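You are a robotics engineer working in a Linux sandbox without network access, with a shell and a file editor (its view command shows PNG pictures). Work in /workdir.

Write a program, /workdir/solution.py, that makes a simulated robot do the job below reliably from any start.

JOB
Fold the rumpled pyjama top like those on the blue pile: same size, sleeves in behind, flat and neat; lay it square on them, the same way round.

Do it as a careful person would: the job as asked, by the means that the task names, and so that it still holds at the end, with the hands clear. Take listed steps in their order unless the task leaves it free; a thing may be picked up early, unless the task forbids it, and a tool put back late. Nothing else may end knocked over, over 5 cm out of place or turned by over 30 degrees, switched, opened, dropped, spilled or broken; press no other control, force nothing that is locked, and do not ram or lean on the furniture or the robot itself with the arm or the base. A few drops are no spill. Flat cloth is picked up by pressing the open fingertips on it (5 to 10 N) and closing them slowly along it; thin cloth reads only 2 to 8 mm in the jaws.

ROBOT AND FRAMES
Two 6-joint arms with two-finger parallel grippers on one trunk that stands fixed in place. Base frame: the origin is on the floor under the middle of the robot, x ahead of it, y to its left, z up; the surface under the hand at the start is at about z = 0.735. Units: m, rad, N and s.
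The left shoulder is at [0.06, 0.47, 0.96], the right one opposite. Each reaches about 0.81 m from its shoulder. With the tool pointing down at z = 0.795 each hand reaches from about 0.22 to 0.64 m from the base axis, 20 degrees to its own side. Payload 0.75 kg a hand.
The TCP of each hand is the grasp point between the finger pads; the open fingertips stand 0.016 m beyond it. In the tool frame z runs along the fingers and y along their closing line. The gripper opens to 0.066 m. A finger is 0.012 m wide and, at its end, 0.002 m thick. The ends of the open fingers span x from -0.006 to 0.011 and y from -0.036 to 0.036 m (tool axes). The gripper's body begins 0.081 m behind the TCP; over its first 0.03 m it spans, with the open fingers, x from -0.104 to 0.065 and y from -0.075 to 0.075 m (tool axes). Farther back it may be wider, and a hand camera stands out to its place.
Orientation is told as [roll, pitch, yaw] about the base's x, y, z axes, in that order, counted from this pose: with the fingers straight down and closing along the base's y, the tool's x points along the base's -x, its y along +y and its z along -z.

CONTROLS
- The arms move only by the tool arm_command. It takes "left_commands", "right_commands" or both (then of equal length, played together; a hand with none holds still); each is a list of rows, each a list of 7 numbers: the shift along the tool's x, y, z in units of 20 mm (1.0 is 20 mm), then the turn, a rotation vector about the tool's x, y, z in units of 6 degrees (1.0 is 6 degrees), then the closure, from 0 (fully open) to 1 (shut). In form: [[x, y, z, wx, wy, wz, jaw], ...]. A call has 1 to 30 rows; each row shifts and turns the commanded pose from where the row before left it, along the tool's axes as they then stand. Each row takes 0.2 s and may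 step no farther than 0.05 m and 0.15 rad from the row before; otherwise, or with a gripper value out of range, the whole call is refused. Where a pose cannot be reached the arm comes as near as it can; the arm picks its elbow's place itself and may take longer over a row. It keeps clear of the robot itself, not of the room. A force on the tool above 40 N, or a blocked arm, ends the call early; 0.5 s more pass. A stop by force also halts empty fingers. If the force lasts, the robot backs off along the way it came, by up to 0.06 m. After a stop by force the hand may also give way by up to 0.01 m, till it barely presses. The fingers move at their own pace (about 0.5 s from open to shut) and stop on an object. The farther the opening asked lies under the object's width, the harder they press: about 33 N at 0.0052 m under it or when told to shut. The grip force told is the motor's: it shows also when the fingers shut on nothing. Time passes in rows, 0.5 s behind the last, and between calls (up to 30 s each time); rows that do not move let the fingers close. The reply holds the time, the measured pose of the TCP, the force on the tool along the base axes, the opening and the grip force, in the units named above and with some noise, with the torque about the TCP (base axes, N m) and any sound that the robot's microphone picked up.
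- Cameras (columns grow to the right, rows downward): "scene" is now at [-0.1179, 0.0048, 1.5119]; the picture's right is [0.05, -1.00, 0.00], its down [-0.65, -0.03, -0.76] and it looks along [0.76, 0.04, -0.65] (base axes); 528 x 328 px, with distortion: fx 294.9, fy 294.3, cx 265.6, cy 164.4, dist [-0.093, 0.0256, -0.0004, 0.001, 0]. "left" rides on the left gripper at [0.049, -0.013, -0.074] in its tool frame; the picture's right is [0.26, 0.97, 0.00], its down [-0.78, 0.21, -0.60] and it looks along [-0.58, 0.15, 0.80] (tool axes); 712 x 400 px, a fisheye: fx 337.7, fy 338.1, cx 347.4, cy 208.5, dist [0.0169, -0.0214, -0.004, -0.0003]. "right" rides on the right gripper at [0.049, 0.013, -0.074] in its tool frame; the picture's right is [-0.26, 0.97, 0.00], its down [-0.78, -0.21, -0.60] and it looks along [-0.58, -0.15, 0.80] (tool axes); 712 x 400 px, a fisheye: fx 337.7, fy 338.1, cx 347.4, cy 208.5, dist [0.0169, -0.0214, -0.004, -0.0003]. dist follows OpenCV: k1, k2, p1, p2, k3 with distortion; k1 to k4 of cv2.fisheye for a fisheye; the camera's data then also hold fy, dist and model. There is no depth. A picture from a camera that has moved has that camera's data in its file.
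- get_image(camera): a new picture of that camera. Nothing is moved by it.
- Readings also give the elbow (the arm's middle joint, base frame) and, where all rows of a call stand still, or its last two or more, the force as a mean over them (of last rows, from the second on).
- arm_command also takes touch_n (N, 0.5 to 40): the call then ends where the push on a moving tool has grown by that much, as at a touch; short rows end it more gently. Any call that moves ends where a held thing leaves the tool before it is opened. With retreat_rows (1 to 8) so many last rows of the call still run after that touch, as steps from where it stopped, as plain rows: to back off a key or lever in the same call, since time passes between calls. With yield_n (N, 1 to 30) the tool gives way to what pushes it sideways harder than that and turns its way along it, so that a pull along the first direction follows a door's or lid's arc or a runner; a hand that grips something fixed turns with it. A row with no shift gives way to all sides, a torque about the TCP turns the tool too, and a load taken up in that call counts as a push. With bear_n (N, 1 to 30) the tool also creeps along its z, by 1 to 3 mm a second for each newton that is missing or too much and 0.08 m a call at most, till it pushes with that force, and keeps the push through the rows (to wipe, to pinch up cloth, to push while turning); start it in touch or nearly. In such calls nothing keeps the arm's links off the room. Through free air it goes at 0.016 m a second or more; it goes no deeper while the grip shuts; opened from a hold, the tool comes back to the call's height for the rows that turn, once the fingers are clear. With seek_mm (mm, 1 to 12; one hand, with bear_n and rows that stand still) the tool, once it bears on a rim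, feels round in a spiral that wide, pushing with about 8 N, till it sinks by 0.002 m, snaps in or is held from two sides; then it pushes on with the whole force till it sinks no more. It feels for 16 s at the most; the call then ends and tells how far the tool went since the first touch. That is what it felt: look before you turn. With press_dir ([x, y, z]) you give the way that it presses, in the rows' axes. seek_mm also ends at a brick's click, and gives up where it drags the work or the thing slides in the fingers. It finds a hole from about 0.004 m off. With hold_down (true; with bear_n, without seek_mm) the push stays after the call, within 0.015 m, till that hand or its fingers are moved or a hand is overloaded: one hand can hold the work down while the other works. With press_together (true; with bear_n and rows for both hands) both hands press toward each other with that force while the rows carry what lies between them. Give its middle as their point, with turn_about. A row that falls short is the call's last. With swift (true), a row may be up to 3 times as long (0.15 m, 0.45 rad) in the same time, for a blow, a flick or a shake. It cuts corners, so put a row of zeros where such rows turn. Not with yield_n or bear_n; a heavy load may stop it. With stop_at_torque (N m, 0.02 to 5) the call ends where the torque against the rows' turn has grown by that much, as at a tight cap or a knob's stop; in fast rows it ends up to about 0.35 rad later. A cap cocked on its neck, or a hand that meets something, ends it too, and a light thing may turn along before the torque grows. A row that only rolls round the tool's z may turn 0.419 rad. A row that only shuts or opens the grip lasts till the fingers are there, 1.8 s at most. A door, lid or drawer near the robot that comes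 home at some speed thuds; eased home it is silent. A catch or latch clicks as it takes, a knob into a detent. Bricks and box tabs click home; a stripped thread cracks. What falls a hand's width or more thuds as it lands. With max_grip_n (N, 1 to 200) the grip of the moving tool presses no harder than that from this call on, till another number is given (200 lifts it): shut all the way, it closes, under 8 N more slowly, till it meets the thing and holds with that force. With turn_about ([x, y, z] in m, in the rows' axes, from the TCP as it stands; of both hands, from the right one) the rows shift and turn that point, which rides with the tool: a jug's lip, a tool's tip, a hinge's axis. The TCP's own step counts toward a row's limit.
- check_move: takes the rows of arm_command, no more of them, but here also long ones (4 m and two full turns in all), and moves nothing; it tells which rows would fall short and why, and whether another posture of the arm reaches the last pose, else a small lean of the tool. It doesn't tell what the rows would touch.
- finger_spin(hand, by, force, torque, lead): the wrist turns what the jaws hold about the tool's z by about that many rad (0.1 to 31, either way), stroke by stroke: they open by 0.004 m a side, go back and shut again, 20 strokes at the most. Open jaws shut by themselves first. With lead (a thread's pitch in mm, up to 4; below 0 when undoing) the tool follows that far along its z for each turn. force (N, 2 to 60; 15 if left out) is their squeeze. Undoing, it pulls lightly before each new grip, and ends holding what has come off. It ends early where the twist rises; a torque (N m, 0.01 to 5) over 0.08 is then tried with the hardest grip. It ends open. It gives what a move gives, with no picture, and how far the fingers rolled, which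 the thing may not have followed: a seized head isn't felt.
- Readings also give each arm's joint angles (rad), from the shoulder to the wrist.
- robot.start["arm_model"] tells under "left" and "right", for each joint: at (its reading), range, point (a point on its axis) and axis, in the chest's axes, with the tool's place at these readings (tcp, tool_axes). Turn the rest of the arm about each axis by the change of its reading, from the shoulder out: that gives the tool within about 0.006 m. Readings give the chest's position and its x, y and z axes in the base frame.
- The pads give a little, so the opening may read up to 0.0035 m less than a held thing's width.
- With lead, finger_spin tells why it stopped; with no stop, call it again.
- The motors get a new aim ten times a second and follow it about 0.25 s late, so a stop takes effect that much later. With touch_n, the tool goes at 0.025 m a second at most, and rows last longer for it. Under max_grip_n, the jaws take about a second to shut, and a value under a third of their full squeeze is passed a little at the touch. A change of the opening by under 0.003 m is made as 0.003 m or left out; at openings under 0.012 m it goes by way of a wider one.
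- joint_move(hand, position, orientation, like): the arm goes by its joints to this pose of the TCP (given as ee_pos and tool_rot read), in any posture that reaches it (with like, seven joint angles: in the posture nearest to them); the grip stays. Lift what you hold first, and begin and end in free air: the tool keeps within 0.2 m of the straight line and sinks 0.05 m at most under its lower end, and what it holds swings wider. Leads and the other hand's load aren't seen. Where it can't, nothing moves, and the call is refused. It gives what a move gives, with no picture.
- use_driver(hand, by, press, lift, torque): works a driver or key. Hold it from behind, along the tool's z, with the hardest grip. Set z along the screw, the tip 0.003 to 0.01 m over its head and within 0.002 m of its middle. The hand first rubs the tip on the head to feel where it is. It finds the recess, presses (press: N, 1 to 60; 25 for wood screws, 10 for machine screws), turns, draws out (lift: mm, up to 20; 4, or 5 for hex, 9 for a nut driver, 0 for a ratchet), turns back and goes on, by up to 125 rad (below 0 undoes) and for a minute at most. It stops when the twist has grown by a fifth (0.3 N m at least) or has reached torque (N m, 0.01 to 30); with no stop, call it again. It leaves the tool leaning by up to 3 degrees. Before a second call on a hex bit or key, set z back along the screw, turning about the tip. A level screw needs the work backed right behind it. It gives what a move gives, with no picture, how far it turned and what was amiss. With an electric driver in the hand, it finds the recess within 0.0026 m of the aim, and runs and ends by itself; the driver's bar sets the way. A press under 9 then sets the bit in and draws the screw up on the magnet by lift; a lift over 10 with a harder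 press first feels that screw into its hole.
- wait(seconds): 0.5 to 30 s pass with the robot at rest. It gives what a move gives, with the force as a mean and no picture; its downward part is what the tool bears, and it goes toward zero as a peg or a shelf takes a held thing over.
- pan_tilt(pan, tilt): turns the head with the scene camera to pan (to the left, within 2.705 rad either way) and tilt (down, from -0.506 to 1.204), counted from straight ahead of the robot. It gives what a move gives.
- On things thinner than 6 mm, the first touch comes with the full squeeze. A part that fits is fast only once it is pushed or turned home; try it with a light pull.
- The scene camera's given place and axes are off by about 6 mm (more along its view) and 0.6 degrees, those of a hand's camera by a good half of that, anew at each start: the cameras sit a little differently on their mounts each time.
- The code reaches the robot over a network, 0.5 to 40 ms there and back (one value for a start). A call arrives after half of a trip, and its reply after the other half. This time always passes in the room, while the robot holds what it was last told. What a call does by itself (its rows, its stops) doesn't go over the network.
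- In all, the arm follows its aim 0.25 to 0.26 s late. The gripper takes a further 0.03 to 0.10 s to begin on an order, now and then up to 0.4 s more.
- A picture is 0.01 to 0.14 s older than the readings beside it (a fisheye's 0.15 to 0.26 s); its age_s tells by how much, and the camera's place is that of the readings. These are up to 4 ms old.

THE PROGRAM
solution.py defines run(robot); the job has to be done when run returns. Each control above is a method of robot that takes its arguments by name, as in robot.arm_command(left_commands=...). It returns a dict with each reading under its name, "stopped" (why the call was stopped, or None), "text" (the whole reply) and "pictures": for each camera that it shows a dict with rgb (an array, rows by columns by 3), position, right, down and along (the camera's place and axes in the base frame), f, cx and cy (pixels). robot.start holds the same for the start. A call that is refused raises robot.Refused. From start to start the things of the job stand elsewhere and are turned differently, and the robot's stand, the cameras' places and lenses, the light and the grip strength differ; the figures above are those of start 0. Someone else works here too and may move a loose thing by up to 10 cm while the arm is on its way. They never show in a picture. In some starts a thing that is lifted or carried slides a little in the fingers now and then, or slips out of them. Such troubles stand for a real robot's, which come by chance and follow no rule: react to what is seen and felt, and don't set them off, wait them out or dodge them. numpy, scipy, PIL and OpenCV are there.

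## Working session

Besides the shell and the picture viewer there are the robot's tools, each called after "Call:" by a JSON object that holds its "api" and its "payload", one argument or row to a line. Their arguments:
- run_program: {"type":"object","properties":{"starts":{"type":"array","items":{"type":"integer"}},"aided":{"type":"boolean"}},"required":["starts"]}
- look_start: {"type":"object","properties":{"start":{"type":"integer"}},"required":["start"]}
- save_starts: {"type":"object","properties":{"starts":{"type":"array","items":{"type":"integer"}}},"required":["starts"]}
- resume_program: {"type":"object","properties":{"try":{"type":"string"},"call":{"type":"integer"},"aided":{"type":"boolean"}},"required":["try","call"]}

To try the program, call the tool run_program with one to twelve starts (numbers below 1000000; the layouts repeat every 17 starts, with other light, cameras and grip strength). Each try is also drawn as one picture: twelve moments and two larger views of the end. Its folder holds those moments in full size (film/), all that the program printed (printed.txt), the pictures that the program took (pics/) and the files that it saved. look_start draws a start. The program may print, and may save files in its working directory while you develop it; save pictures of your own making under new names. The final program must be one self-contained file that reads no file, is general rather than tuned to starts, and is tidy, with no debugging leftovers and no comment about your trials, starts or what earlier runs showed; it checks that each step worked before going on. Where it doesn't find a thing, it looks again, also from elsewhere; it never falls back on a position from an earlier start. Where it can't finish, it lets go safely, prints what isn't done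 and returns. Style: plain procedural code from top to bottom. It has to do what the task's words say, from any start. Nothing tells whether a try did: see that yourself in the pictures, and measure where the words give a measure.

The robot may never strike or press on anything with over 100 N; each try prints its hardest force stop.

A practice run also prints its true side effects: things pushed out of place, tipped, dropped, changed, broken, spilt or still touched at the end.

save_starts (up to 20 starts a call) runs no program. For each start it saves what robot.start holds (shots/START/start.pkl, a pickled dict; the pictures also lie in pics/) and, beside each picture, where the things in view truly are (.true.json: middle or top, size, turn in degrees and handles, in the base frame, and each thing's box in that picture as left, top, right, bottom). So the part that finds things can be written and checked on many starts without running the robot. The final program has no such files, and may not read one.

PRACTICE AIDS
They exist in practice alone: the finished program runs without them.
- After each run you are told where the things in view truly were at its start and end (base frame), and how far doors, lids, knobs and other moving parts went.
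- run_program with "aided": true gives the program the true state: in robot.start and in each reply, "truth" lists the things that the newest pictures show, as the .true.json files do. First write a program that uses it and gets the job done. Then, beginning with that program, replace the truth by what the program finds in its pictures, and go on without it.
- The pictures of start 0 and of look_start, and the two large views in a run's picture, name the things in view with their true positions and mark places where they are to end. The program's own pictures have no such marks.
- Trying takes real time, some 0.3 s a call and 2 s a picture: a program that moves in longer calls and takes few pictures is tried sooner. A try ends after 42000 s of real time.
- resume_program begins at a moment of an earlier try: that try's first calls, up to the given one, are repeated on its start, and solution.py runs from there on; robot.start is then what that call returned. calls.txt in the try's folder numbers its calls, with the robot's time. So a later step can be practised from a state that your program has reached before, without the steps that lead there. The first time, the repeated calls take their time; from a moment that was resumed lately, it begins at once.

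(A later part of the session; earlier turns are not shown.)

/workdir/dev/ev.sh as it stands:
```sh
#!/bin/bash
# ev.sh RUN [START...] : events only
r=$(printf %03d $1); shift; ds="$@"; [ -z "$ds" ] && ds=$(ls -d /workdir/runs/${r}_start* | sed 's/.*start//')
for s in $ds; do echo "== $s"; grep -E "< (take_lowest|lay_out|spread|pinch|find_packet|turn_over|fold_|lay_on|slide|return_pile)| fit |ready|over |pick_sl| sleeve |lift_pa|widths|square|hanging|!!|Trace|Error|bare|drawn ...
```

```bash
cd /workdir/dev; cat p5_fold.py; cat p6_pile.py
```

```text
# ---------------------------------------------------------------- folding

HEM_SHORT = 0.04        # of the nape, where the hem is first laid
HEM_INSET, SHOULDER_INSET = 0.026, 0.042
RIDGE = 0.009           # a fold comes to lie so much farther in than it was pinched
SIDE_INSET = 0.022
STRIP_WIDTH = {"left": 0.178, "right": 0.183}     # at the hem, which is to lie hidden, and at the sleeves
HELD_WIDTH = 0.168      # the same while the hands still draw the fold tight
OPENING = 0.05


def inside_corner(mask, start, end, aside, from_end, from_side):
    """The spot that lies so far within the cloth's outline toward the headings `end` and `aside`."""
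    spot = start + (way_out(mask, start, aside) - from_side) * direction(aside)
    return spot + (way_out(mask, spot, end) - from_end) * direction(end)


def seam_grip(mask, fit):
    """The right hand's grip on the far shoulder's seam, where the fold line meets it."""
    spot, out = on_top(fit, (FOLD_LINE + 0.013, -0.058)), fit["angle"] + 0.25
    return plan_edge_grip("right", spot + (way_out(mask, spot, out) - 0.033) * direction(out), out, 0.043, 0.7)


def tip_grip(hand, mask, way):
    tip, inner = tip_of(mask, direction(way))
    return plan_edge_grip(hand, tip + 0.033 * unit(inner - tip), heading(tip - inner), 0.043, 1.5)


def hang_between(front, middle, gap):
    """Lift the top and stretch it crosswise; a function for the hands' poses from there on, or None if one has lost it."""
    turn = heading(place("left") - place("right"))
    yaws = {hand: heading(tool_axes(hand, *state["aim"][hand])[:, 1]) - turn for hand in HANDS}

    def hold(way, height, pitch):
        x = min(front + way, 0.735)
        return {hand: tip_pose(hand, (x, middle + SIDE[hand] * gap / 2), height, yaws[hand], (pitch, 0.0)) for hand in HANDS}
    follow({hand: (at(place(hand), max(place(hand)[2], TABLE_Z + 0.115)), angles_of(hand)) for hand in HANDS},
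           hold(0.27, 0.47, 1.0), rest=2)
    if all(holding(hand) for hand in HANDS):
        return hold
    put_down()
    return None


def sweep(hanging):
    """Way out, height and pitch of a shallow approach, in which the lowest tip of what hangs comes to trail."""
    return [(0.47, hanging + 0.015, 1.1), (0.335, hanging - 0.07, 0.9)]


def lay_out(gap):
    """Draw the top onto the table and let go with one hand; that hand, or None."""
    hold = hang_between(state["edge"] + 0.008, state["lane"][0] + 0.01 + DIAGONAL / 2, gap)
    if hold is None:
        return None
    upper, lower = hanging_widths()
    by_both_sleeves = lower > 0.9 * upper and upper < gap - 0.085
    hand = "left" if by_both_sleeves else "right"
    follow(*[hold(*step) for step in sweep(0.35) + [(0.07, 0.08, 0.3), (0.0, 0.058, 0.0), (0.035, 0.05, 0.0)]])
    let_go([hand])
    park([hand])
    return hand


def draw_over(gap, hanging, margin):
    """Draw the top onto the table by the held fold line: it lies turned over, with that side folded onto it."""
    hem = max(min(state["lane"][1] - 0.036, 0.125), state["lane"][0] + margin + gap)
    hold = hang_between(max(state["edge"] - 0.028, CHEST_FRONT), hem - gap / 2, gap)
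    if hold is not None:
        note_view()
        follow(*[hold(*step) for step in sweep(hanging) + [(0.095, 0.05, 0.42), (0.045, 0.018, 0.3)]])
        let_go()


def turn_over(view, fit):
    """Take both ends of the far fold line and turn the top over; False if the pinch failed."""
    across, end = fit["angle"] + np.pi / 2, fit["angle"] + np.pi
    spots = {"left": inside_corner(view["mask"], on_top(fit, (0.05, 0.05 - LENGTH)), end, across, HEM_INSET, BODY - FOLD_LINE - RIDGE / 2),
             "right": on_top(fit, (0.6 * collar_middle(view["mask"], fit) + FOLD_LINE + RIDGE, -SHOULDER_INSET))}
    grips = {hand: plan_grip(hand, spot, across, OPENING, 1.5) for hand, spot in spots.items()}
    if not pinch(grips, view):
        return False
    draw_over(np.clip(np.linalg.norm(grips["left"]["spot"] - grips["right"]["spot"]) + 0.016, 0.36, 0.41), 0.315, 0.018)
    return True


def spread():
    """Lay the top out, changing one hold at a time, till the left hand has the hem and the right one a shoulder.

    True if it was then drawn onto the table with its collar to the right."""
    gap = shake_out()
    for lays_left in (2, 1, 0):
        hand, gap = gap and lay_out(gap), None
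        for _ in range(2):
            view = hand and view_of(table_picture())
            if not view:
                break
            fit = fit_top(view["mask"], (), COLLAR_RIGHT + 0.47, 0.8)
            tell(fit)
            shows = {name: share for (name, side), share in fit["shows"].items() if side == FAR}
            far_sleeve = fit["score"] > 0.25 and min(shows["shoulder"], shows["sleeve"]) > 0.5
            if hand == "right" and far_sleeve and fit["score"] > 0.32 and shows["side"] > 0.3:
                if shows["hem"] > 0.7:
                    let_go(["left"])
                    return turn_over(view, fit)
                if pinch({hand: seam_grip(view["mask"], fit)}, view):
                    draw_over(0.378, 0.355, 0.035)
                    return True
            elif lays_left and pinch({hand: tip_grip(hand, view["mask"], 0.6 if hand == "left" or far_sleeve else -0.35)}, view):
                gap = min(hands_apart() + 0.025, DIAGONAL - 0.015)
                break
    put_down()
    return False


def widths_along(mask, fit, ways):
    """How wide the top lies, so far below its nape."""
    spots = on_top(fit, [(0.0, -way) for way in ways])
    return np.array([sum(way_out(mask, spot, fit["angle"] + side * np.pi / 2) for side in (NEAR, FAR)) for spot in spots])


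def fold_side(view, fit):
    """Fold the open side over the back, by its sleeve and its corner of the hem."""
    mask, out = view["mask"], fit["angle"] + np.pi / 2
    outward = direction(out)
    hem = inside_corner(mask, on_top(fit, (0.1, 0.03 - LENGTH)), fit["angle"] + np.pi, out, 0.02, 0.038)
    sleeve = on_top(fit, (0.18, -0.116))
    sleeve += (way_out(mask, sleeve, out) - 0.032) * outward
    grips = {"left": plan_edge_grip("left", hem, out, OPENING, 0.6), "right": plan_edge_grip("right", sleeve, out - 0.25, OPENING, 0.6)}
    radius = {hand: way_out(mask, spot, out + np.pi) - STRIP_WIDTH[hand] for hand, spot in zip(HANDS, (hem, sleeve))}
    note('radius', radius)
    if not pinch(grips, view):
        return False

    def over(share, rise, height, lean):
        return {hand: tip_pose(hand, grip["spot"] - share * (2 * radius[hand] + 0.02) * outward, rise * (radius[hand] + 0.025) + height,
                               grip["yaw"] - 2 * lean * wrap(heading(grip["out"]) - out), (1 - lean) * grip["lean"] + 0.5 * lean * outward)
                for hand, grip in grips.items()}
    follow(over(0.05, 0.45, 0.035, 0.0), over(0.45, 0.7, 0.03, 0.4), over(0.8, 0.3, 0.025, 0.9), over(1.0, 0.0, 0.02, 1.0), step=0.025)
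    settle(HANDS)
    strip = cloth_map(second_look(view), TABLE_Z + 0.012)[0] & (np.abs(in_top(fit, MAP_XY)[..., 0]) < 0.16)
    excess = np.median(widths_along(strip, fit, (0.19, 0.23, 0.27))) - HELD_WIDTH
    note('excess', excess)
    if excess > 0.003:
        radius = {"left": radius["left"] + min(excess, 0.025) / 2, "right": radius["right"] + min(excess, 0.025)}
        follow(over(1.0, 0.0, 0.028, 1.0), over(1.0, 0.0, 0.02, 1.0), step=0.02)
    note_view(HANDS)
    let_go(back=0.05)
    return True


def fold_hem_over(view, fit):
    """Lift the hem by its corners, which draws the collar within reach, and lay it on the shoulders."""
    mask, along, end = view["mask"], direction(fit["angle"]), fit["angle"] + np.pi
    middle, grips, depths = on_top(fit, (0.0, 0.04 - LENGTH)), {}, {}
    for hand, slant, from_end, from_side in (("left", 0.0, 0.038, SIDE_INSET), ("right", 0.78, 0.029, 0.036)):
        for depth in from_end + np.arange(0, 0.03, 0.004):
            inner = inside_corner(mask, middle, end, end - SIDE[hand] * np.pi / 2, depth, from_side)
            inner[0] = max(inner[0], state["edge"] + 0.038)
            grips[hand], depths[hand] = plan_edge_grip(hand, inner, end + slant, OPENING, 0.5, dip=0.1), depth
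            if grips[hand]:
                break
    if not pinch(grips, view):
        return False

    def hold(spots, way, height, share):
        poses = {}
        for hand, grip in grips.items():
            spot, slant = spots[hand] + way * along, wrap(heading(grip["out"]) - end)
            apart = 0.22 * direction(COLLAR_RIGHT - 0.2) if hand == "left" else (0.65 - 0.3 * share) * direction(arm_heading(hand, spot))
            poses[hand] = tip_pose(hand, spot, height, grip["yaw"] - share * (slant + min(slant, 0.8)), (1 - share) * grip["lean"] + share * apart)
        return poses
    starts = {hand: grip["inner"] + grip["offset"] for hand, grip in grips.items()}
    follow(hold(starts, -0.02, 0.1, 0.2), hold(starts, -0.06, 0.215, 0.4), hold(starts, 0.07, 0.14, 0.6), step=0.035, rest=1)
    drawn = find_again(second_look(view), view, fit["nape"] - 0.02 * along, -0.145 * along, 70)
    if drawn is None:
        drawn = -0.145 * along
    hem_middle = in_top(fit, middle + (way_out(mask, middle, end - np.pi / 2) - way_out(mask, middle, end + np.pi / 2)) / 2 * direction(end - np.pi / 2))[0]
    offset = np.mean([grip["offset"] for grip in grips.values()], axis=0)
    goals = {hand: on_top(fit, (in_top(fit, grip["inner"])[0] - hem_middle + 0.006 * SIDE[hand], -HEM_SHORT - depths[hand])) + drawn + offset
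             for hand, grip in grips.items()}
    note('drawn', drawn, goals)
    take_bearings(HANDS)
    follow(hold(goals, -0.03, 0.09, 0.9), hold(goals, 0.003, 0.05, 1.0), hold(goals, 0.003, 0.027, 1.0), step=0.03)
    settle(HANDS)
    nape = fit["nape"] + drawn
    packet = cloth_map(second_look(view), TABLE_Z + 0.012)[0] & (np.linalg.norm(MAP_XY - nape, axis=-1) < 0.26)
    lack = 2 * way_out(packet, nape, end) - way_out(mask, fit["nape"], end) - 0.017
    note('lack', lack)
    if lack > 0.004:
        follow(*[hold(goals, 0.003 + min(lack, 0.04), height, 1.0) for height in (0.036, 0.027)], step=0.02)
    note_view(HANDS)
    wipe_off({"left": along, "right": direction(fit["angle"] - 0.5)}, 0.066)
    return True


# ---------------------------------------------------------------- onto the pile

LANE_WIDTH = 0.53       # the room for spreading and folding
PRINT_BACK = 0.05       # from the middle of a folded top to its print
PRESS_DEPTH = 0.07      # so far the aim of a pressing hand may sink below what it touches
BULGE = 0.04            # how high the print lies on a fresh fold


def find_packet(mask, near_angle):
    """The rectangle around the folded top: its middle, its heading, its size and how well the top fills it."""
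    cloth = MAP_XY[mask]
    boxes = []
    for angle in near_angle + np.radians(np.arange(-40, 41)):
        ends = np.percentile(np.stack(box_coordinates(0.0, angle, cloth)), [1, 99], axis=1)
        size = (ends[1] - ends[0]) / 0.98
        middle = ends.mean(axis=0) @ np.stack([direction(angle), direction(angle + np.pi / 2)])
        boxes.append({"centre": middle, "angle": angle, "size": size, "fill": len(cloth) * CELL ** 2 / size.prod()})
    return max(boxes, key=lambda box: box["fill"])


def print_centre(pic, box, z):
    """The middle of the pale print on a folded top that lies at height z; None if it doesn't show."""
    near = box["centre"] - PRINT_BACK * direction(box["angle"])
    grid = np.stack(np.meshgrid(*[np.arange(-100, 101) * 0.001] * 2, indexing="ij"), axis=-1)
    points = np.dstack([near + grid, np.full(grid.shape[:2], z)])
    blue, light = sample(pic, blueness(pic), points), sample(pic, hues(pic)[2], points)
    if (blue > 0.7).mean() < 0.2:
        return None
    pale = (blue < 0.6) & (light > 1.15 * np.median(light[blue > 0.7]))
    labels, _ = ndimage.label(pale)
    pale &= ~np.isin(labels, np.hstack([labels[0], labels[-1], labels[:, 0], labels[:, -1]]))
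    if pale.sum() < 700:
        return None
    corners = cv2.minAreaRect(np.argwhere(largest(ndimage.binary_closing(pale, iterations=4))).astype(np.float32))
    return near + (np.array(corners[0]) - 100) * 0.001


def still_there(box, z):
    """Whether a folded top still lies where it was seen, as far as the arm leaves it in view."""
    pic = picture("scene")
    along, across = box_coordinates(box["centre"], box["angle"])
    rim = (np.abs(beyond_folded_top(along, across) + 0.027) < 0.007) & (np.hypot(along + PRINT_BACK, across) > 0.065)
    rim &= sample(pic, lit_pixels(pic), map_points(z)) > 0.9
    bare = sample(pic, blueness(pic), map_points(z))[rim] < 0.25
    note('bare', bare.sum(), len(bare))
    return bare.sum() <= 0.12 * len(bare)


def out_of_place(box, goal, distance, angle):
    return np.linalg.norm(box["centre"] - goal["centre"]) > distance or abs(wrap(box["angle"] - goal["angle"])) > angle


def slide(hand, box, top, goal):
    """Press the open fingertips on the middle of a flat thing and move it over the table.

    Returns roughly where it got to, or None if it no longer lay where it was seen."""
    spot, turn = box["centre"], wrap(goal["angle"] - box["angle"])
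    way = goal["centre"] - spot + 0.016 * unit(goal["centre"] - spot)       # the hand and the thing lag behind
    turn += 0.1 * np.tanh(turn / 0.1)
    yaw = (arm_heading(hand, spot) + arm_heading(hand, spot + way) - turn) / 2

    def pose(share, height):
        point, angles = tip_pose(hand, spot + share * way, top - TABLE_Z - PRESS_DEPTH, yaw + share * turn, (0.0, 0.0))
        return point + (PRESS_DEPTH + height) * UP, angles, 0.0
    follow({hand: pose(0.0, 0.1)}, {hand: pose(0.0, 0.012)})
    reached = None
    if still_there(box, top):
        count = int(max(np.linalg.norm(way) / 0.02, abs(turn) / 0.09)) + 1
        shares = np.append(np.zeros(5), np.linspace(0, 1, min(count + 1, 25)))
        play({hand: [pose(share, 0.012) for share in shares]}, bear_n=14.0)
        share = np.clip((measured(hand)[0][:2] - spot) @ way / (way @ way), 0, 1)
        reached = {"centre": spot + share * way, "angle": box["angle"] + share * turn}
    rise([hand], 0.11)
    return reached


def slide_pile(goal):
    reached = slide("left", state["pile"], pile_top(), goal)
    if reached:
        state["home"] = state["home"] or state["pile"]
        state["pile"] = reached


def make_room():
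    """Slide the pile to where it stood, or so much farther to the left as the spread top needs."""
    for _ in range(3):
        if survey(0.02) is None:
            return
        home = state["home"] or state["pile"]
        lack = LANE_WIDTH - (right_end(home) - state["lane"][0])
        goal = dict(home, centre=home["centre"] + [0.0, max(lack, 0.0)])
        if not out_of_place(state["pile"], goal, 0.05, 0.4):
            return
        slide_pile(goal)


def return_pile():
    """Slide the pile back to where it stood; True if it is seen there."""
    for _ in range(4):
        park()
        seen = locate_pile(table_picture())
        if not state["home"] or not out_of_place(state["pile"], state["home"], 0.03, 0.3):
            state["home"] = None
            return seen
        slide_pile(state["home"])
    park()
    return False


def scoop_depth(packet):
    """How much of the open end the fingers gather, so that they catch the hem too."""
    return np.clip(packet["size"][0] - 0.16, 0.062, 0.072)


def lift_packet(view, packet):
    """Scoop up both corners of the folded top's open end and lift it clear; the grips, or None."""
    end, grips = packet["angle"], {}
    for hand in HANDS:
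        aside = end - SIDE[hand] * np.pi / 2
        inner = packet["centre"] + (packet["size"][0] / 2 - scoop_depth(packet)) * direction(end)
        inner += min(way_out(view["mask"], inner, aside) - SIDE_INSET, 0.063) * direction(aside)
        grip = plan_edge_grip(hand, inner, end, FULL_OPENING, 0.3, SIDE[hand] * np.pi / 2, dip=0.2)
        grips[hand] = grip and dict(grip, scoop=0.25, inward=-0.014 * direction(aside))
    if not pinch(grips, view, BOTH_HALVES, BOTH_HALVES):
        return None
    note_view(HANDS)
    way_back = [{hand: state["aim"][hand] for hand in HANDS}]
    for way, height in ((0.015, 0.07), (0.06, packet["size"][0] - scoop_depth(packet) + 0.07)):
        way_back.insert(0, {hand: grip_pose(hand, grip, height, -way * direction(end)) for hand, grip in grips.items()})
        follow(way_back[0], step=0.035)
        if not all(holding(hand, BOTH_HALVES - 0.0006) for hand in HANDS) or height < 0.1 and not still_there(state["pile"], PILE_TOP):
            follow(*way_back[1:], step=0.03)
            wipe_off({hand: direction(end) for hand in HANDS}, 0.066)
            return None
    return grips


def lay_on_pile(packet, grips):
    """Lower the hanging packet's fold onto the pile's and draw the rest over it, front up; again if it lies askew."""
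    pile, hanging = state["pile"], packet["size"][0] - scoop_depth(packet)
    pivot = pile["centre"] + (PILE_SIZE[0] / 2 - scoop_depth(packet)) * direction(pile["angle"])

    def over_pile(angle, way, height):
        poses = {}
        for hand, grip in grips.items():
            across = box_coordinates(packet["centre"], packet["angle"], grip["inner"])[1] - 0.003 * SIDE[hand]
            spot = pivot + grip["offset"] + way * direction(angle) - across * direction(angle + np.pi / 2)
            poses[hand] = tip_pose(hand, spot, PILE_TOP - TABLE_Z + height, grip["yaw"] + wrap(angle - packet["angle"] - np.pi),
                                   0.03 * direction(arm_heading(hand, spot)) + APART * direction(angle - SIDE[hand] * np.pi / 2))
        return poses
    angle, arc = pile["angle"], [(-0.015 - hanging, hanging), (-0.125, 0.135), (-0.025, 0.055)]
    for attempt in range(3):
        follow(*[over_pile(angle, *step) for step in arc[::-1] if attempt],
               over_pile(angle, -0.01 - hanging, hanging + 0.05), step=0.03, rest=2)
        if not all(holding(hand) for hand in HANDS):
            put_down()
            return False
        settle(HANDS)
        note_view()
        follow(*[over_pile(angle, *step) for step in arc], over_pile(angle, -0.002, 0.024), step=0.025)
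        settle(HANDS)
        over = np.maximum(outline_of(picture("scene"), pile, PILE_TOP + 0.02) - state["bare"], 0)
        askew = over[1, 4:].mean() - over[3, :3].mean()
        note('over', askew, str(np.round(over * 1000).astype(int).tolist()))
        if abs(askew) < 0.01:
            break
        angle += np.clip(askew / 0.2, -0.15, 0.15)
    wipe_off({hand: direction(angle) for hand in HANDS}, 0.075)
    return True


def smooth_out():
    """Stroke lightly over the collar of the top on the pile, in case it has stayed up."""
    pile = state["pile"]
    along = direction(pile["angle"])

    def pose(way, height):
        spot = pile["centre"] + way * along
        return {"left": (*tip_pose("left", spot, PILE_TOP - TABLE_Z + height, pile["angle"], 0.15 * along), closure(OPENING))}
    park(["right"])
    follow(pose(0.0, 0.1), pose(0.0, 0.03), rest=1)
    settle(["left"])
    follow(pose(0.115, 0.021), step=0.016)
    rise(["left"], 0.08)


def lies_square():
    """Whether the top on the pile shows its print over the pile's own, and nothing of it sticks out."""
    park()
    pic, pile = table_picture(), state["pile"]
    spot = print_centre(pic, pile, PILE_TOP + BULGE)
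    over = outline_of(pic, pile, pile_top()) - state["bare"]
    stray = cloth_map(pic, pile_top())[0] & ~pile_shadow(pic, pile, pile_top(), 0.018)
    stray = ndimage.binary_opening(stray, np.ones((3, 3))).sum() * CELL ** 2
    note('square', spot is not None and np.array(box_coordinates(state["print"], pile["angle"], spot)), stray, str(np.round(over * 1000).astype(int).tolist()))
    inspect()
    if spot is None or (np.abs(box_coordinates(state["print"], pile["angle"], spot)) > 0.023).any():
        return False
    return stray < 0.0003 and over.max() < 0.022 and (over[1] + over[3, ::-1]).max() < 0.028


def take_off_pile():
    """Lift a badly laid top off the pile and put it down beside it."""
    hand = "right" if state["pile"]["centre"][1] < 0.2 else "left"
    for height in (0.007, 0.001):
        if grab(hand, state["pile"]["centre"], PILE_TOP + height):
            follow({hand: (at(place(hand), 1.25), tilted(1.0))})
            put_down()
            state["stacked"] = False
            return True
    return False
```

```bash
cd /workdir/dev; cat p8_begin.py; cat hooks.py
```

```text
# ---------------------------------------------------------------- the job

ATTEMPTS = 12
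PATIENCE = 1500.0       # seconds after which no new attempt is begun


def begin(robot):
    state.clear()
    state.update(robot=robot, reading=robot.start, cast={}, aim={}, jaw={hand: 0.0 for hand in HANDS},
                 ways={hand: np.zeros(2) for hand in HANDS}, mount=np.zeros(6), sightings=[], pile=None, home=None, stacked=False)
    for hand in HANDS:
        aim_as_measured(hand)
    for camera, pic in robot.start["pictures"].items():
        learn_table_colour(dict(pic, camera=camera))


def is_neat_strip(view, fit):
    widths = widths_along(view["mask"], fit, (0.05, 0.13, 0.21, 0.3, 0.39))
    note('widths', widths, np.array(beside_collar(view["mask"], fit)))
    return (fit["score"] > 0.66 and widths[:3].min() > 0.16 and widths.min() > 0.142 and widths.max() < 0.2
            and np.ptp(beside_collar(view["mask"], fit)) < 0.038)


def lies_flat(view, fit):
    note('beside', np.array(beside_collar(view["mask"], fit)), collar_middle(view["mask"], fit))
    return (fit["score"] > 0.72 and fit["scale"][1] > 0.955 and 0.072 < beside_collar(view["mask"], fit)[0] < 0.098
            and all(share > (0.3 if name == "sleeve" else 0.55) for (name, _), share in fit["shows"].items()))


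def fold():
    """Turn the spread top till it lies face down with one side folded in, fold in the other side and then the hem.

    Returns the heading of its collar, or None."""
    steps = []
    for _ in range(7):
        view = survey()
        if view is None:
            break
        fit = fit_top(view["mask"], (NEAR, FAR) if fold_side in steps else (NEAR,), COLLAR_RIGHT)
        tell(fit)
        if fold_side in steps:
            step = is_neat_strip(view, fit) and fold_hem_over
        elif lies_flat(view, fit) and turn_over in steps and not face_up(view, fit):
            step = fold_side
        else:
            step = len(steps) < 4 and fit["score"] > 0.5 and fit["shows"]["shoulder", FAR] > 0.5 and turn_over
        if not step:
            break
        if step(view, fit):
            steps.append(step)
        if fold_hem_over in steps:
            return fit["angle"]
    return None


def stack(angle):
    """Bring the folded top and the pile side by side, where both hands reach them, and lay the one on the other."""
    for _ in range(8):
        view = survey(0.014)
        if view is None:
            return False
        packet = find_packet(view["mask"], angle)
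        if packet["fill"] < 0.88 or (np.abs(packet["size"] - [0.226, 0.18]) > 0.02).any():
            return False
        angle = packet["angle"]
        beside = {"centre": np.array([state["edge"] + 0.18, -0.135]), "angle": np.pi + 0.05}
        close = {"centre": np.array([max(state["edge"] + 0.128, CHEST_FRONT + 0.14), 0.11]), "angle": 0.0}
        if out_of_place(packet, beside, 0.035, 0.25):
            angle = (slide("right", packet, TABLE_Z + 0.01, beside) or packet)["angle"]
        elif out_of_place(state["pile"], close, 0.035, 0.25):
            slide_pile(close)
        else:
            state["print"] = print_centre(view["pic"], state["pile"], PILE_TOP)
            state["bare"] = outline_of(view["pic"], state["pile"], PILE_TOP)
            grips = state["print"] is not None and lift_packet(view, packet)
            if grips:
                state["stacked"] = lay_on_pile(packet, grips)
                if state["stacked"]:
                    true_state('wiped')
                    smooth_out()
                return state["stacked"]
    return False


def fold_and_stack():
    """One go at the whole job, from wherever the top lies; True if it is then seen lying square on the pile."""
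    if state["stacked"] and not take_off_pile():
        return False
    make_room()
    angle = fold() if spread() else None
    return angle is not None and stack(angle) and lies_square()


def carefully(step):
    """Run a step; if a move is refused or can't be worked out, lay down what the hands hold."""
    for action in (step, put_down):
        try:
            return action()
        except (state["robot"].Refused, ValueError, IndexError) as error:
            print("A step was broken off:", error)
            for hand in HANDS:
                aim_as_measured(hand)
    return None


def run(robot):
    begin(robot)
    for _ in range(ATTEMPTS):
        done = carefully(fold_and_stack)
        if done or state["reading"]["t"] > PATIENCE:
            break
    true_state('laid')
    back = carefully(return_pile)
    true_state('end')
    if not done:
        print("Not done: the top does not lie neatly folded on the pile.")
    if not back:
        print("Not done: the pile is not seen back in its place.")


# ======== dev hooks
import time as _time, pickle as _pickle
_LOG = open('log.txt', 'w')
_T0 = _time.time()
np.set_printoptions(precision=3, suppress=True, linewidth=220)
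def note(*a):
    print(f"{state['reading']['t']:6.1f} {_time.time()-_T0:5.0f}", *a, file=_LOG, flush=True)
def _short(v):
    if isinstance(v, np.ndarray): return str(v) if v.size < 10 else f'<{v.shape}>'
    if isinstance(v, dict): return '<pic>' if 'rgb' in v else '{' + ', '.join(f'{k}:{_short(x)}' for k, x in v.items()) + '}'
    if isinstance(v, (list, tuple)): return '(' + ', '.join(_short(x) for x in v[:8]) + ')'
    if isinstance(v, (float, np.floating)): return f'{v:.3f}'
    return str(v)
def _trace(name):
    f = globals()[name]
    def g(*a, **k):
        r = f(*a, **k)
        note('<', name, _short(a)[:150], '->', _short(r)[:400])
        return r
    globals()[name] = g
class _Spy:
    def __init__(self, robot): self.robot, self.start, self.Refused, self.n = robot, robot.start, robot.Refused, 0
    def __getattr__(self, name):
        def call(**k):
            r = getattr(self.robot, name)(**k); self.n += 1
            if name == 'get_image':
                T = [t for t in r.get('truth', []) if 'rumpled py' in t['name']]
                if T: state['truth'] = T[0]
                P = [t for t in r.get('truth', []) if t['name'].startswith('folded py')]
                if P: state['true_pile'] = P
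                import glob, os
                last = sorted(glob.glob('pics/*' + k['camera'] + '.png'))[-1:]
                note(f'  #{self.n} pic', [os.path.basename(x)[:-4] for x in last], *([T[0].get('own_corners'), T[0].get('neck'), T[0].get('lies_open')] if T else []), *(['pile'] + [(*t['centre'], t['yaw'] + 90) for t in P] if k['camera'] == 'scene' else []))
            elif name == 'arm_command':
                s = ''
                for h in HANDS:
                    if h + '_commands' in k:
                        p = np.array(r[h + '_ee_pos'])
                        s += f" {h[0]}{p} e{np.round((p - state['aim'][h][0]) * 1000)} F{np.round(r[h + '_contact_force'])} w{r[h + '_width'] * 1000:.1f} q4={r[h + '_joint angles'][4]:.1f}"
                extra = [l for l in r['text'].split('\n') if not l.startswith(('left_', 'right_', 'chest', 'head', 't:', 'left joints', 'right joints', 'stops so'))]
                state['reading'] = r
                note(f'  #{self.n}', len(next(v for q, v in k.items() if 'commands' in q)), s, *(['!!'] + extra if extra else []))
            return r
        return call
_run = run
def run(robot):
    for n in TRACE: _trace(n)
    try:
        _run(_Spy(robot))
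    except Exception:
        import traceback
        note(traceback.format_exc()); print('EXC', traceback.format_exc().splitlines()[-1][:150])
    finally:
        _pickle.dump({k: v for k, v in state.items() if k != 'robot'}, open('state.pkl', 'wb'))
```

```bash
cd /workdir/dev; cat hl.py; cat e.sh; cat tt.sh; python3 hl.py 47 88 94 96 106; for s in 88 94 96 106 109; do echo == $s; C=200 ./e.sh 47 $s | grep -E "take_lowest|hanging|fit |pick_heap|take_off|spread|lay_out" ; done
```

```text
# hl.py RUN START... : each two-handed hang (scene crop) above the lay that followed
exec(open('/workdir/dev/tst.py').read())
ims=[]; r=int(sys.argv[1])
for arg in sys.argv[2:]:
    s,*rng=arg.split(':'); a,b=(float(rng[0]),float(rng[1])) if rng else (0,1e9)
    run=f'/workdir/runs/{r:03d}_start{s}'; st=pickle.load(open(run+'/state.pkl','rb')); L=open(run+'/log.txt').read().split('\n'); top=None
    for i,l in enumerate(L[:-1]):
        m=re.search(r"^ *([\d.]+).*pic \['(\w+_scene)'\](.*)",l)
        if not m: continue
        t=float(m.group(1)); nums=[float(x) for x in re.findall(r'-?\d+\.?\d*',m.group(3).split('pile')[0])]; T=np.array(nums[:15]).reshape(5,3) if len(nums)>=15 else None
        p=remounted(load(f'{run}/pics/{m.group(2)}.png'),st['mount'])
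        if ' hanging ' in L[i+1] and a<=t<=b:
            top=marked(p,T,min(2.2,205/np.percentile(p['rgb'],85)))[10:170,140:460].copy()
            cv2.putText(top,f'{s} t{t:.0f} '+L[i+1].split()[-1][:4],(3,12),0,0.42,(255,0,0))
        elif top is not None:
            ims.append(np.vstack([top,marked(p,T,min(2.2,205/np.percentile(p['rgb'],85)))[140:300,140:460]])); top=None
sheet(ims,int(os.environ.get('COLS',6)))
#!/bin/bash
W=150 /workdir/dev/ev.sh "$@" | sed -E 's/([0-9]\.[0-9]{3})[0-9]+/\1/g; s/\|([0-9]* (fit|find_packet|square))/\n  \1/g; s/(fit 0\.[12][0-9] [^|]{0,22})[^|]*/\1/g' | cut -c1-${C:-260}
#!/bin/bash
grep -H "TRUE\|square\|stopped" /workdir/runs/$(printf %03d $1)*/log.txt | sed -E 's/.*_start//; s/\/log.txt//; s/^([0-9]+): *([0-9]+)\.[0-9] +[0-9]+/\1 t\2/; s/, /,/g' | cut -c1-250
(960, 1920, 3)
== 88
27 tl=0.283|46 tl=0.426|50 hanging 0.333 0.241|52 hanging 0.349 0.238|61 lay_out=right
  61 fit 0.42 [0.453 -0.161] -45 [1.016 1.022] hem-1:0.0 hem1:0.0 sid-1:0.0 sid1:0.6 sle-1:0.1|81 draw_over=None
  84 fit 0.77 [0.354 -0.297] -92 [1.011 0.994] hem-1:0.8 hem1:0.9 nec-1:0.6 sle1:0.9|105 draw_over=None
  109 fit 0.95 [0.356 -0.272] -93 [1.015 0.999] sid1:0.9 sle1:0.9
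  131 fit 0.93 [0.372 -0.265] -94 [0.981 1.003]|131 widths [0.156 0.161 0.165 0.169 0.172] [0.089 0.069]|176 tl=0.304|191 tl=0.376|195 hanging 0.287 0.046|211 tl=0.449|215 hanging 0.353 0.248|217 hang
  226 fit 0.33 [0.384 -0.136] -44 [1.007 1.038] hem-1:0.0 hem1:0.0 sho-1:0.0 sid-1:0.0 sid1:0.2 sle-1:0.0|239 hanging 0.264 0.272|249 lay_out=right
  249 fit 0.25 [0.374 -0.323] -99 [0.|261 hanging 0.339 0.293|271 lay_out=right
  271 fit 0.38 [0.406 -0.159] -39 [0.996 1.008] hem-1:0.0 hem1:0.0 sid-1:0.0 sid1:0.2 sle-1:0.2
  271 fit 0.37 [0.406 -0.159] -39 [0.996 1.01 ] hem-1:0.0 hem1:0.0 sid-1:0.0 sid1:0.2 sle-1:0.2|280 spread=F|
== 94
27 tl=0.258|41 tl=0.427|45 hanging 0.338 0.244|48 hanging 0.362 0.250|57 lay_out=right
  57 fit 0.46 [0.47 -0.127] -43 [1.018 1.029] hem-1:0.0 hem1:0.0 sid-1:0.0 sid1:0.6 sle-1:0.2|77 draw_over=None
  80 fit 0.76 [0.365 -0.267] -90 [1.019 1.005] hem1:0.9|101 draw_over=None
  105 fit 0.92 [0.362 -0.279] -90 [1.019 1.01 ] sle1:0.9
  127 fit 0.96 [0.382 -0.283] -90 [0.981 1.013] hem-1:0.9|127 widths [0.17 0.166 0.168 0.168 0.164] [0.097 0.073]|140 drawn [-0.009 0.157] {'left': array([0.441, -0.049]), 'right': array([0.324, -0.05
  316 fit 0.20 [0.199 -0.215] -106 [0|329 hanging 0.244 0.152|339 lay_out=right
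  339 fit 0.20 [0.664 -0.114] -10 [1.|351 hanging 0.296 0.153|361 lay_out=right
  361 fit 0.20 [0.18 -0.223] -91 [1.0|370 spread=F|
== 96
30 tl=0.259|44 tl=0.420|48 hanging 0.352 0.252|51 hanging 0.352 0.248|60 lay_out=right
  60 fit 0.42 [0.442 -0.151] -42 [1.017 0.995] hem-1:0.0 hem1:0.0 sho-1:0.9 sid-1:0.0 sid1:0.5 sle-1:0.2|79 draw_over=None
  82 fit 0.72 [0.371 -0.279] -86 [1.008 0.944] hem-1:0.5 hem1:0.9 nec-1:0.5 nec1:0.6 sle1:0.4|106 draw_over=None
  110 fit 0.94 [0.365 -0.268] -89 [0.992 0.998] sle1:0.9
  132 fit 0.91 [0.387 -0.262] -90 [1.008 1.003] hem1:0.8|132 widths [0.184 0.176 0.174 0.164 0.158] [0.091 0.093]|146 drawn [0. 0.14] {'left': array([0.454, -0.044]), 'right': array([0.342, -0.053])}
  349 fit 0.19 [0.364 -0.263] -104 [1|361 hanging 0.305 0.159|371 lay_out=right
  371 fit 0.17 [0.33 -0.254] -108 [0.|382 hanging 0.381 0.159|391 lay_out=right
  391 fit 0.17 [0.337 -0.25 ] -105 [1|400 spread=F|
== 106
25 tl=0.248|41 tl=0.432|45 hanging 0.288 0.165|47 hanging 0.317 0.214|56 lay_out=right
  56 fit 0.36 [0.448 -0.089] -50 [1.014 1.012] hem-1:0.0 hem1:0.0 nec-1:0.7 sho-1:0.0 sid-1:0.0 sid1:0.5 sle-1:0.0|76 draw_over=None
  79 fit 0.71 [0.388 -0.232] -84 [1.014 0.96 ] hem-1:0.9 nec-1:0.5 sle1:0.1|100 draw_over=None
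  103 fit 0.90 [0.401 -0.246] -85 [1.017 0.988] hem-1:0.9 hem1:0.9 sle1:0.8
  126 fit 0.91 [0.41 -0.242] -88 [1.007 0.994]|126 widths [0.19 0.182 0.174 0.17 0.168] [0.098 0.092]|139 drawn [-0.004 0.153] {'left': array([0.474, -0.006]), 'right': array([0.352, -0.019])}
== 109
27 tl=0.229|41 tl=0.447|45 hanging 0.334 0.238|47 hanging 0.353 0.230|57 lay_out=right
  57 fit 0.48 [0.52 -0.104] -45 [1.018 1.003] hem-1:0.0 hem1:0.0 sid-1:0.0 sid1:0.7 sle-1:0.2|68 !! stopped in row 4 (right hand): the force on the tool passed its limit at 40 N (the readings are from
  85 fit 0.81 [0.399 -0.226] -91 [1.004 0.978] hem1:0.9 nec-1:0.5 sid-1:0.9 sle1:0.9|104 draw_over=None
  108 fit 0.48 [0.391 -0.254] -86 [0.983 0.976] hem-1:0.5 hem1:0.3 sho-1:0.8 sho1:0.9 sid1:0.0 sle1:0.5|143 tl=0.170|157 tl=0.415|161 hanging 0.291 0.043|177 tl=0.382|181 hanging 0.310 0.068|196 tl=0.
```

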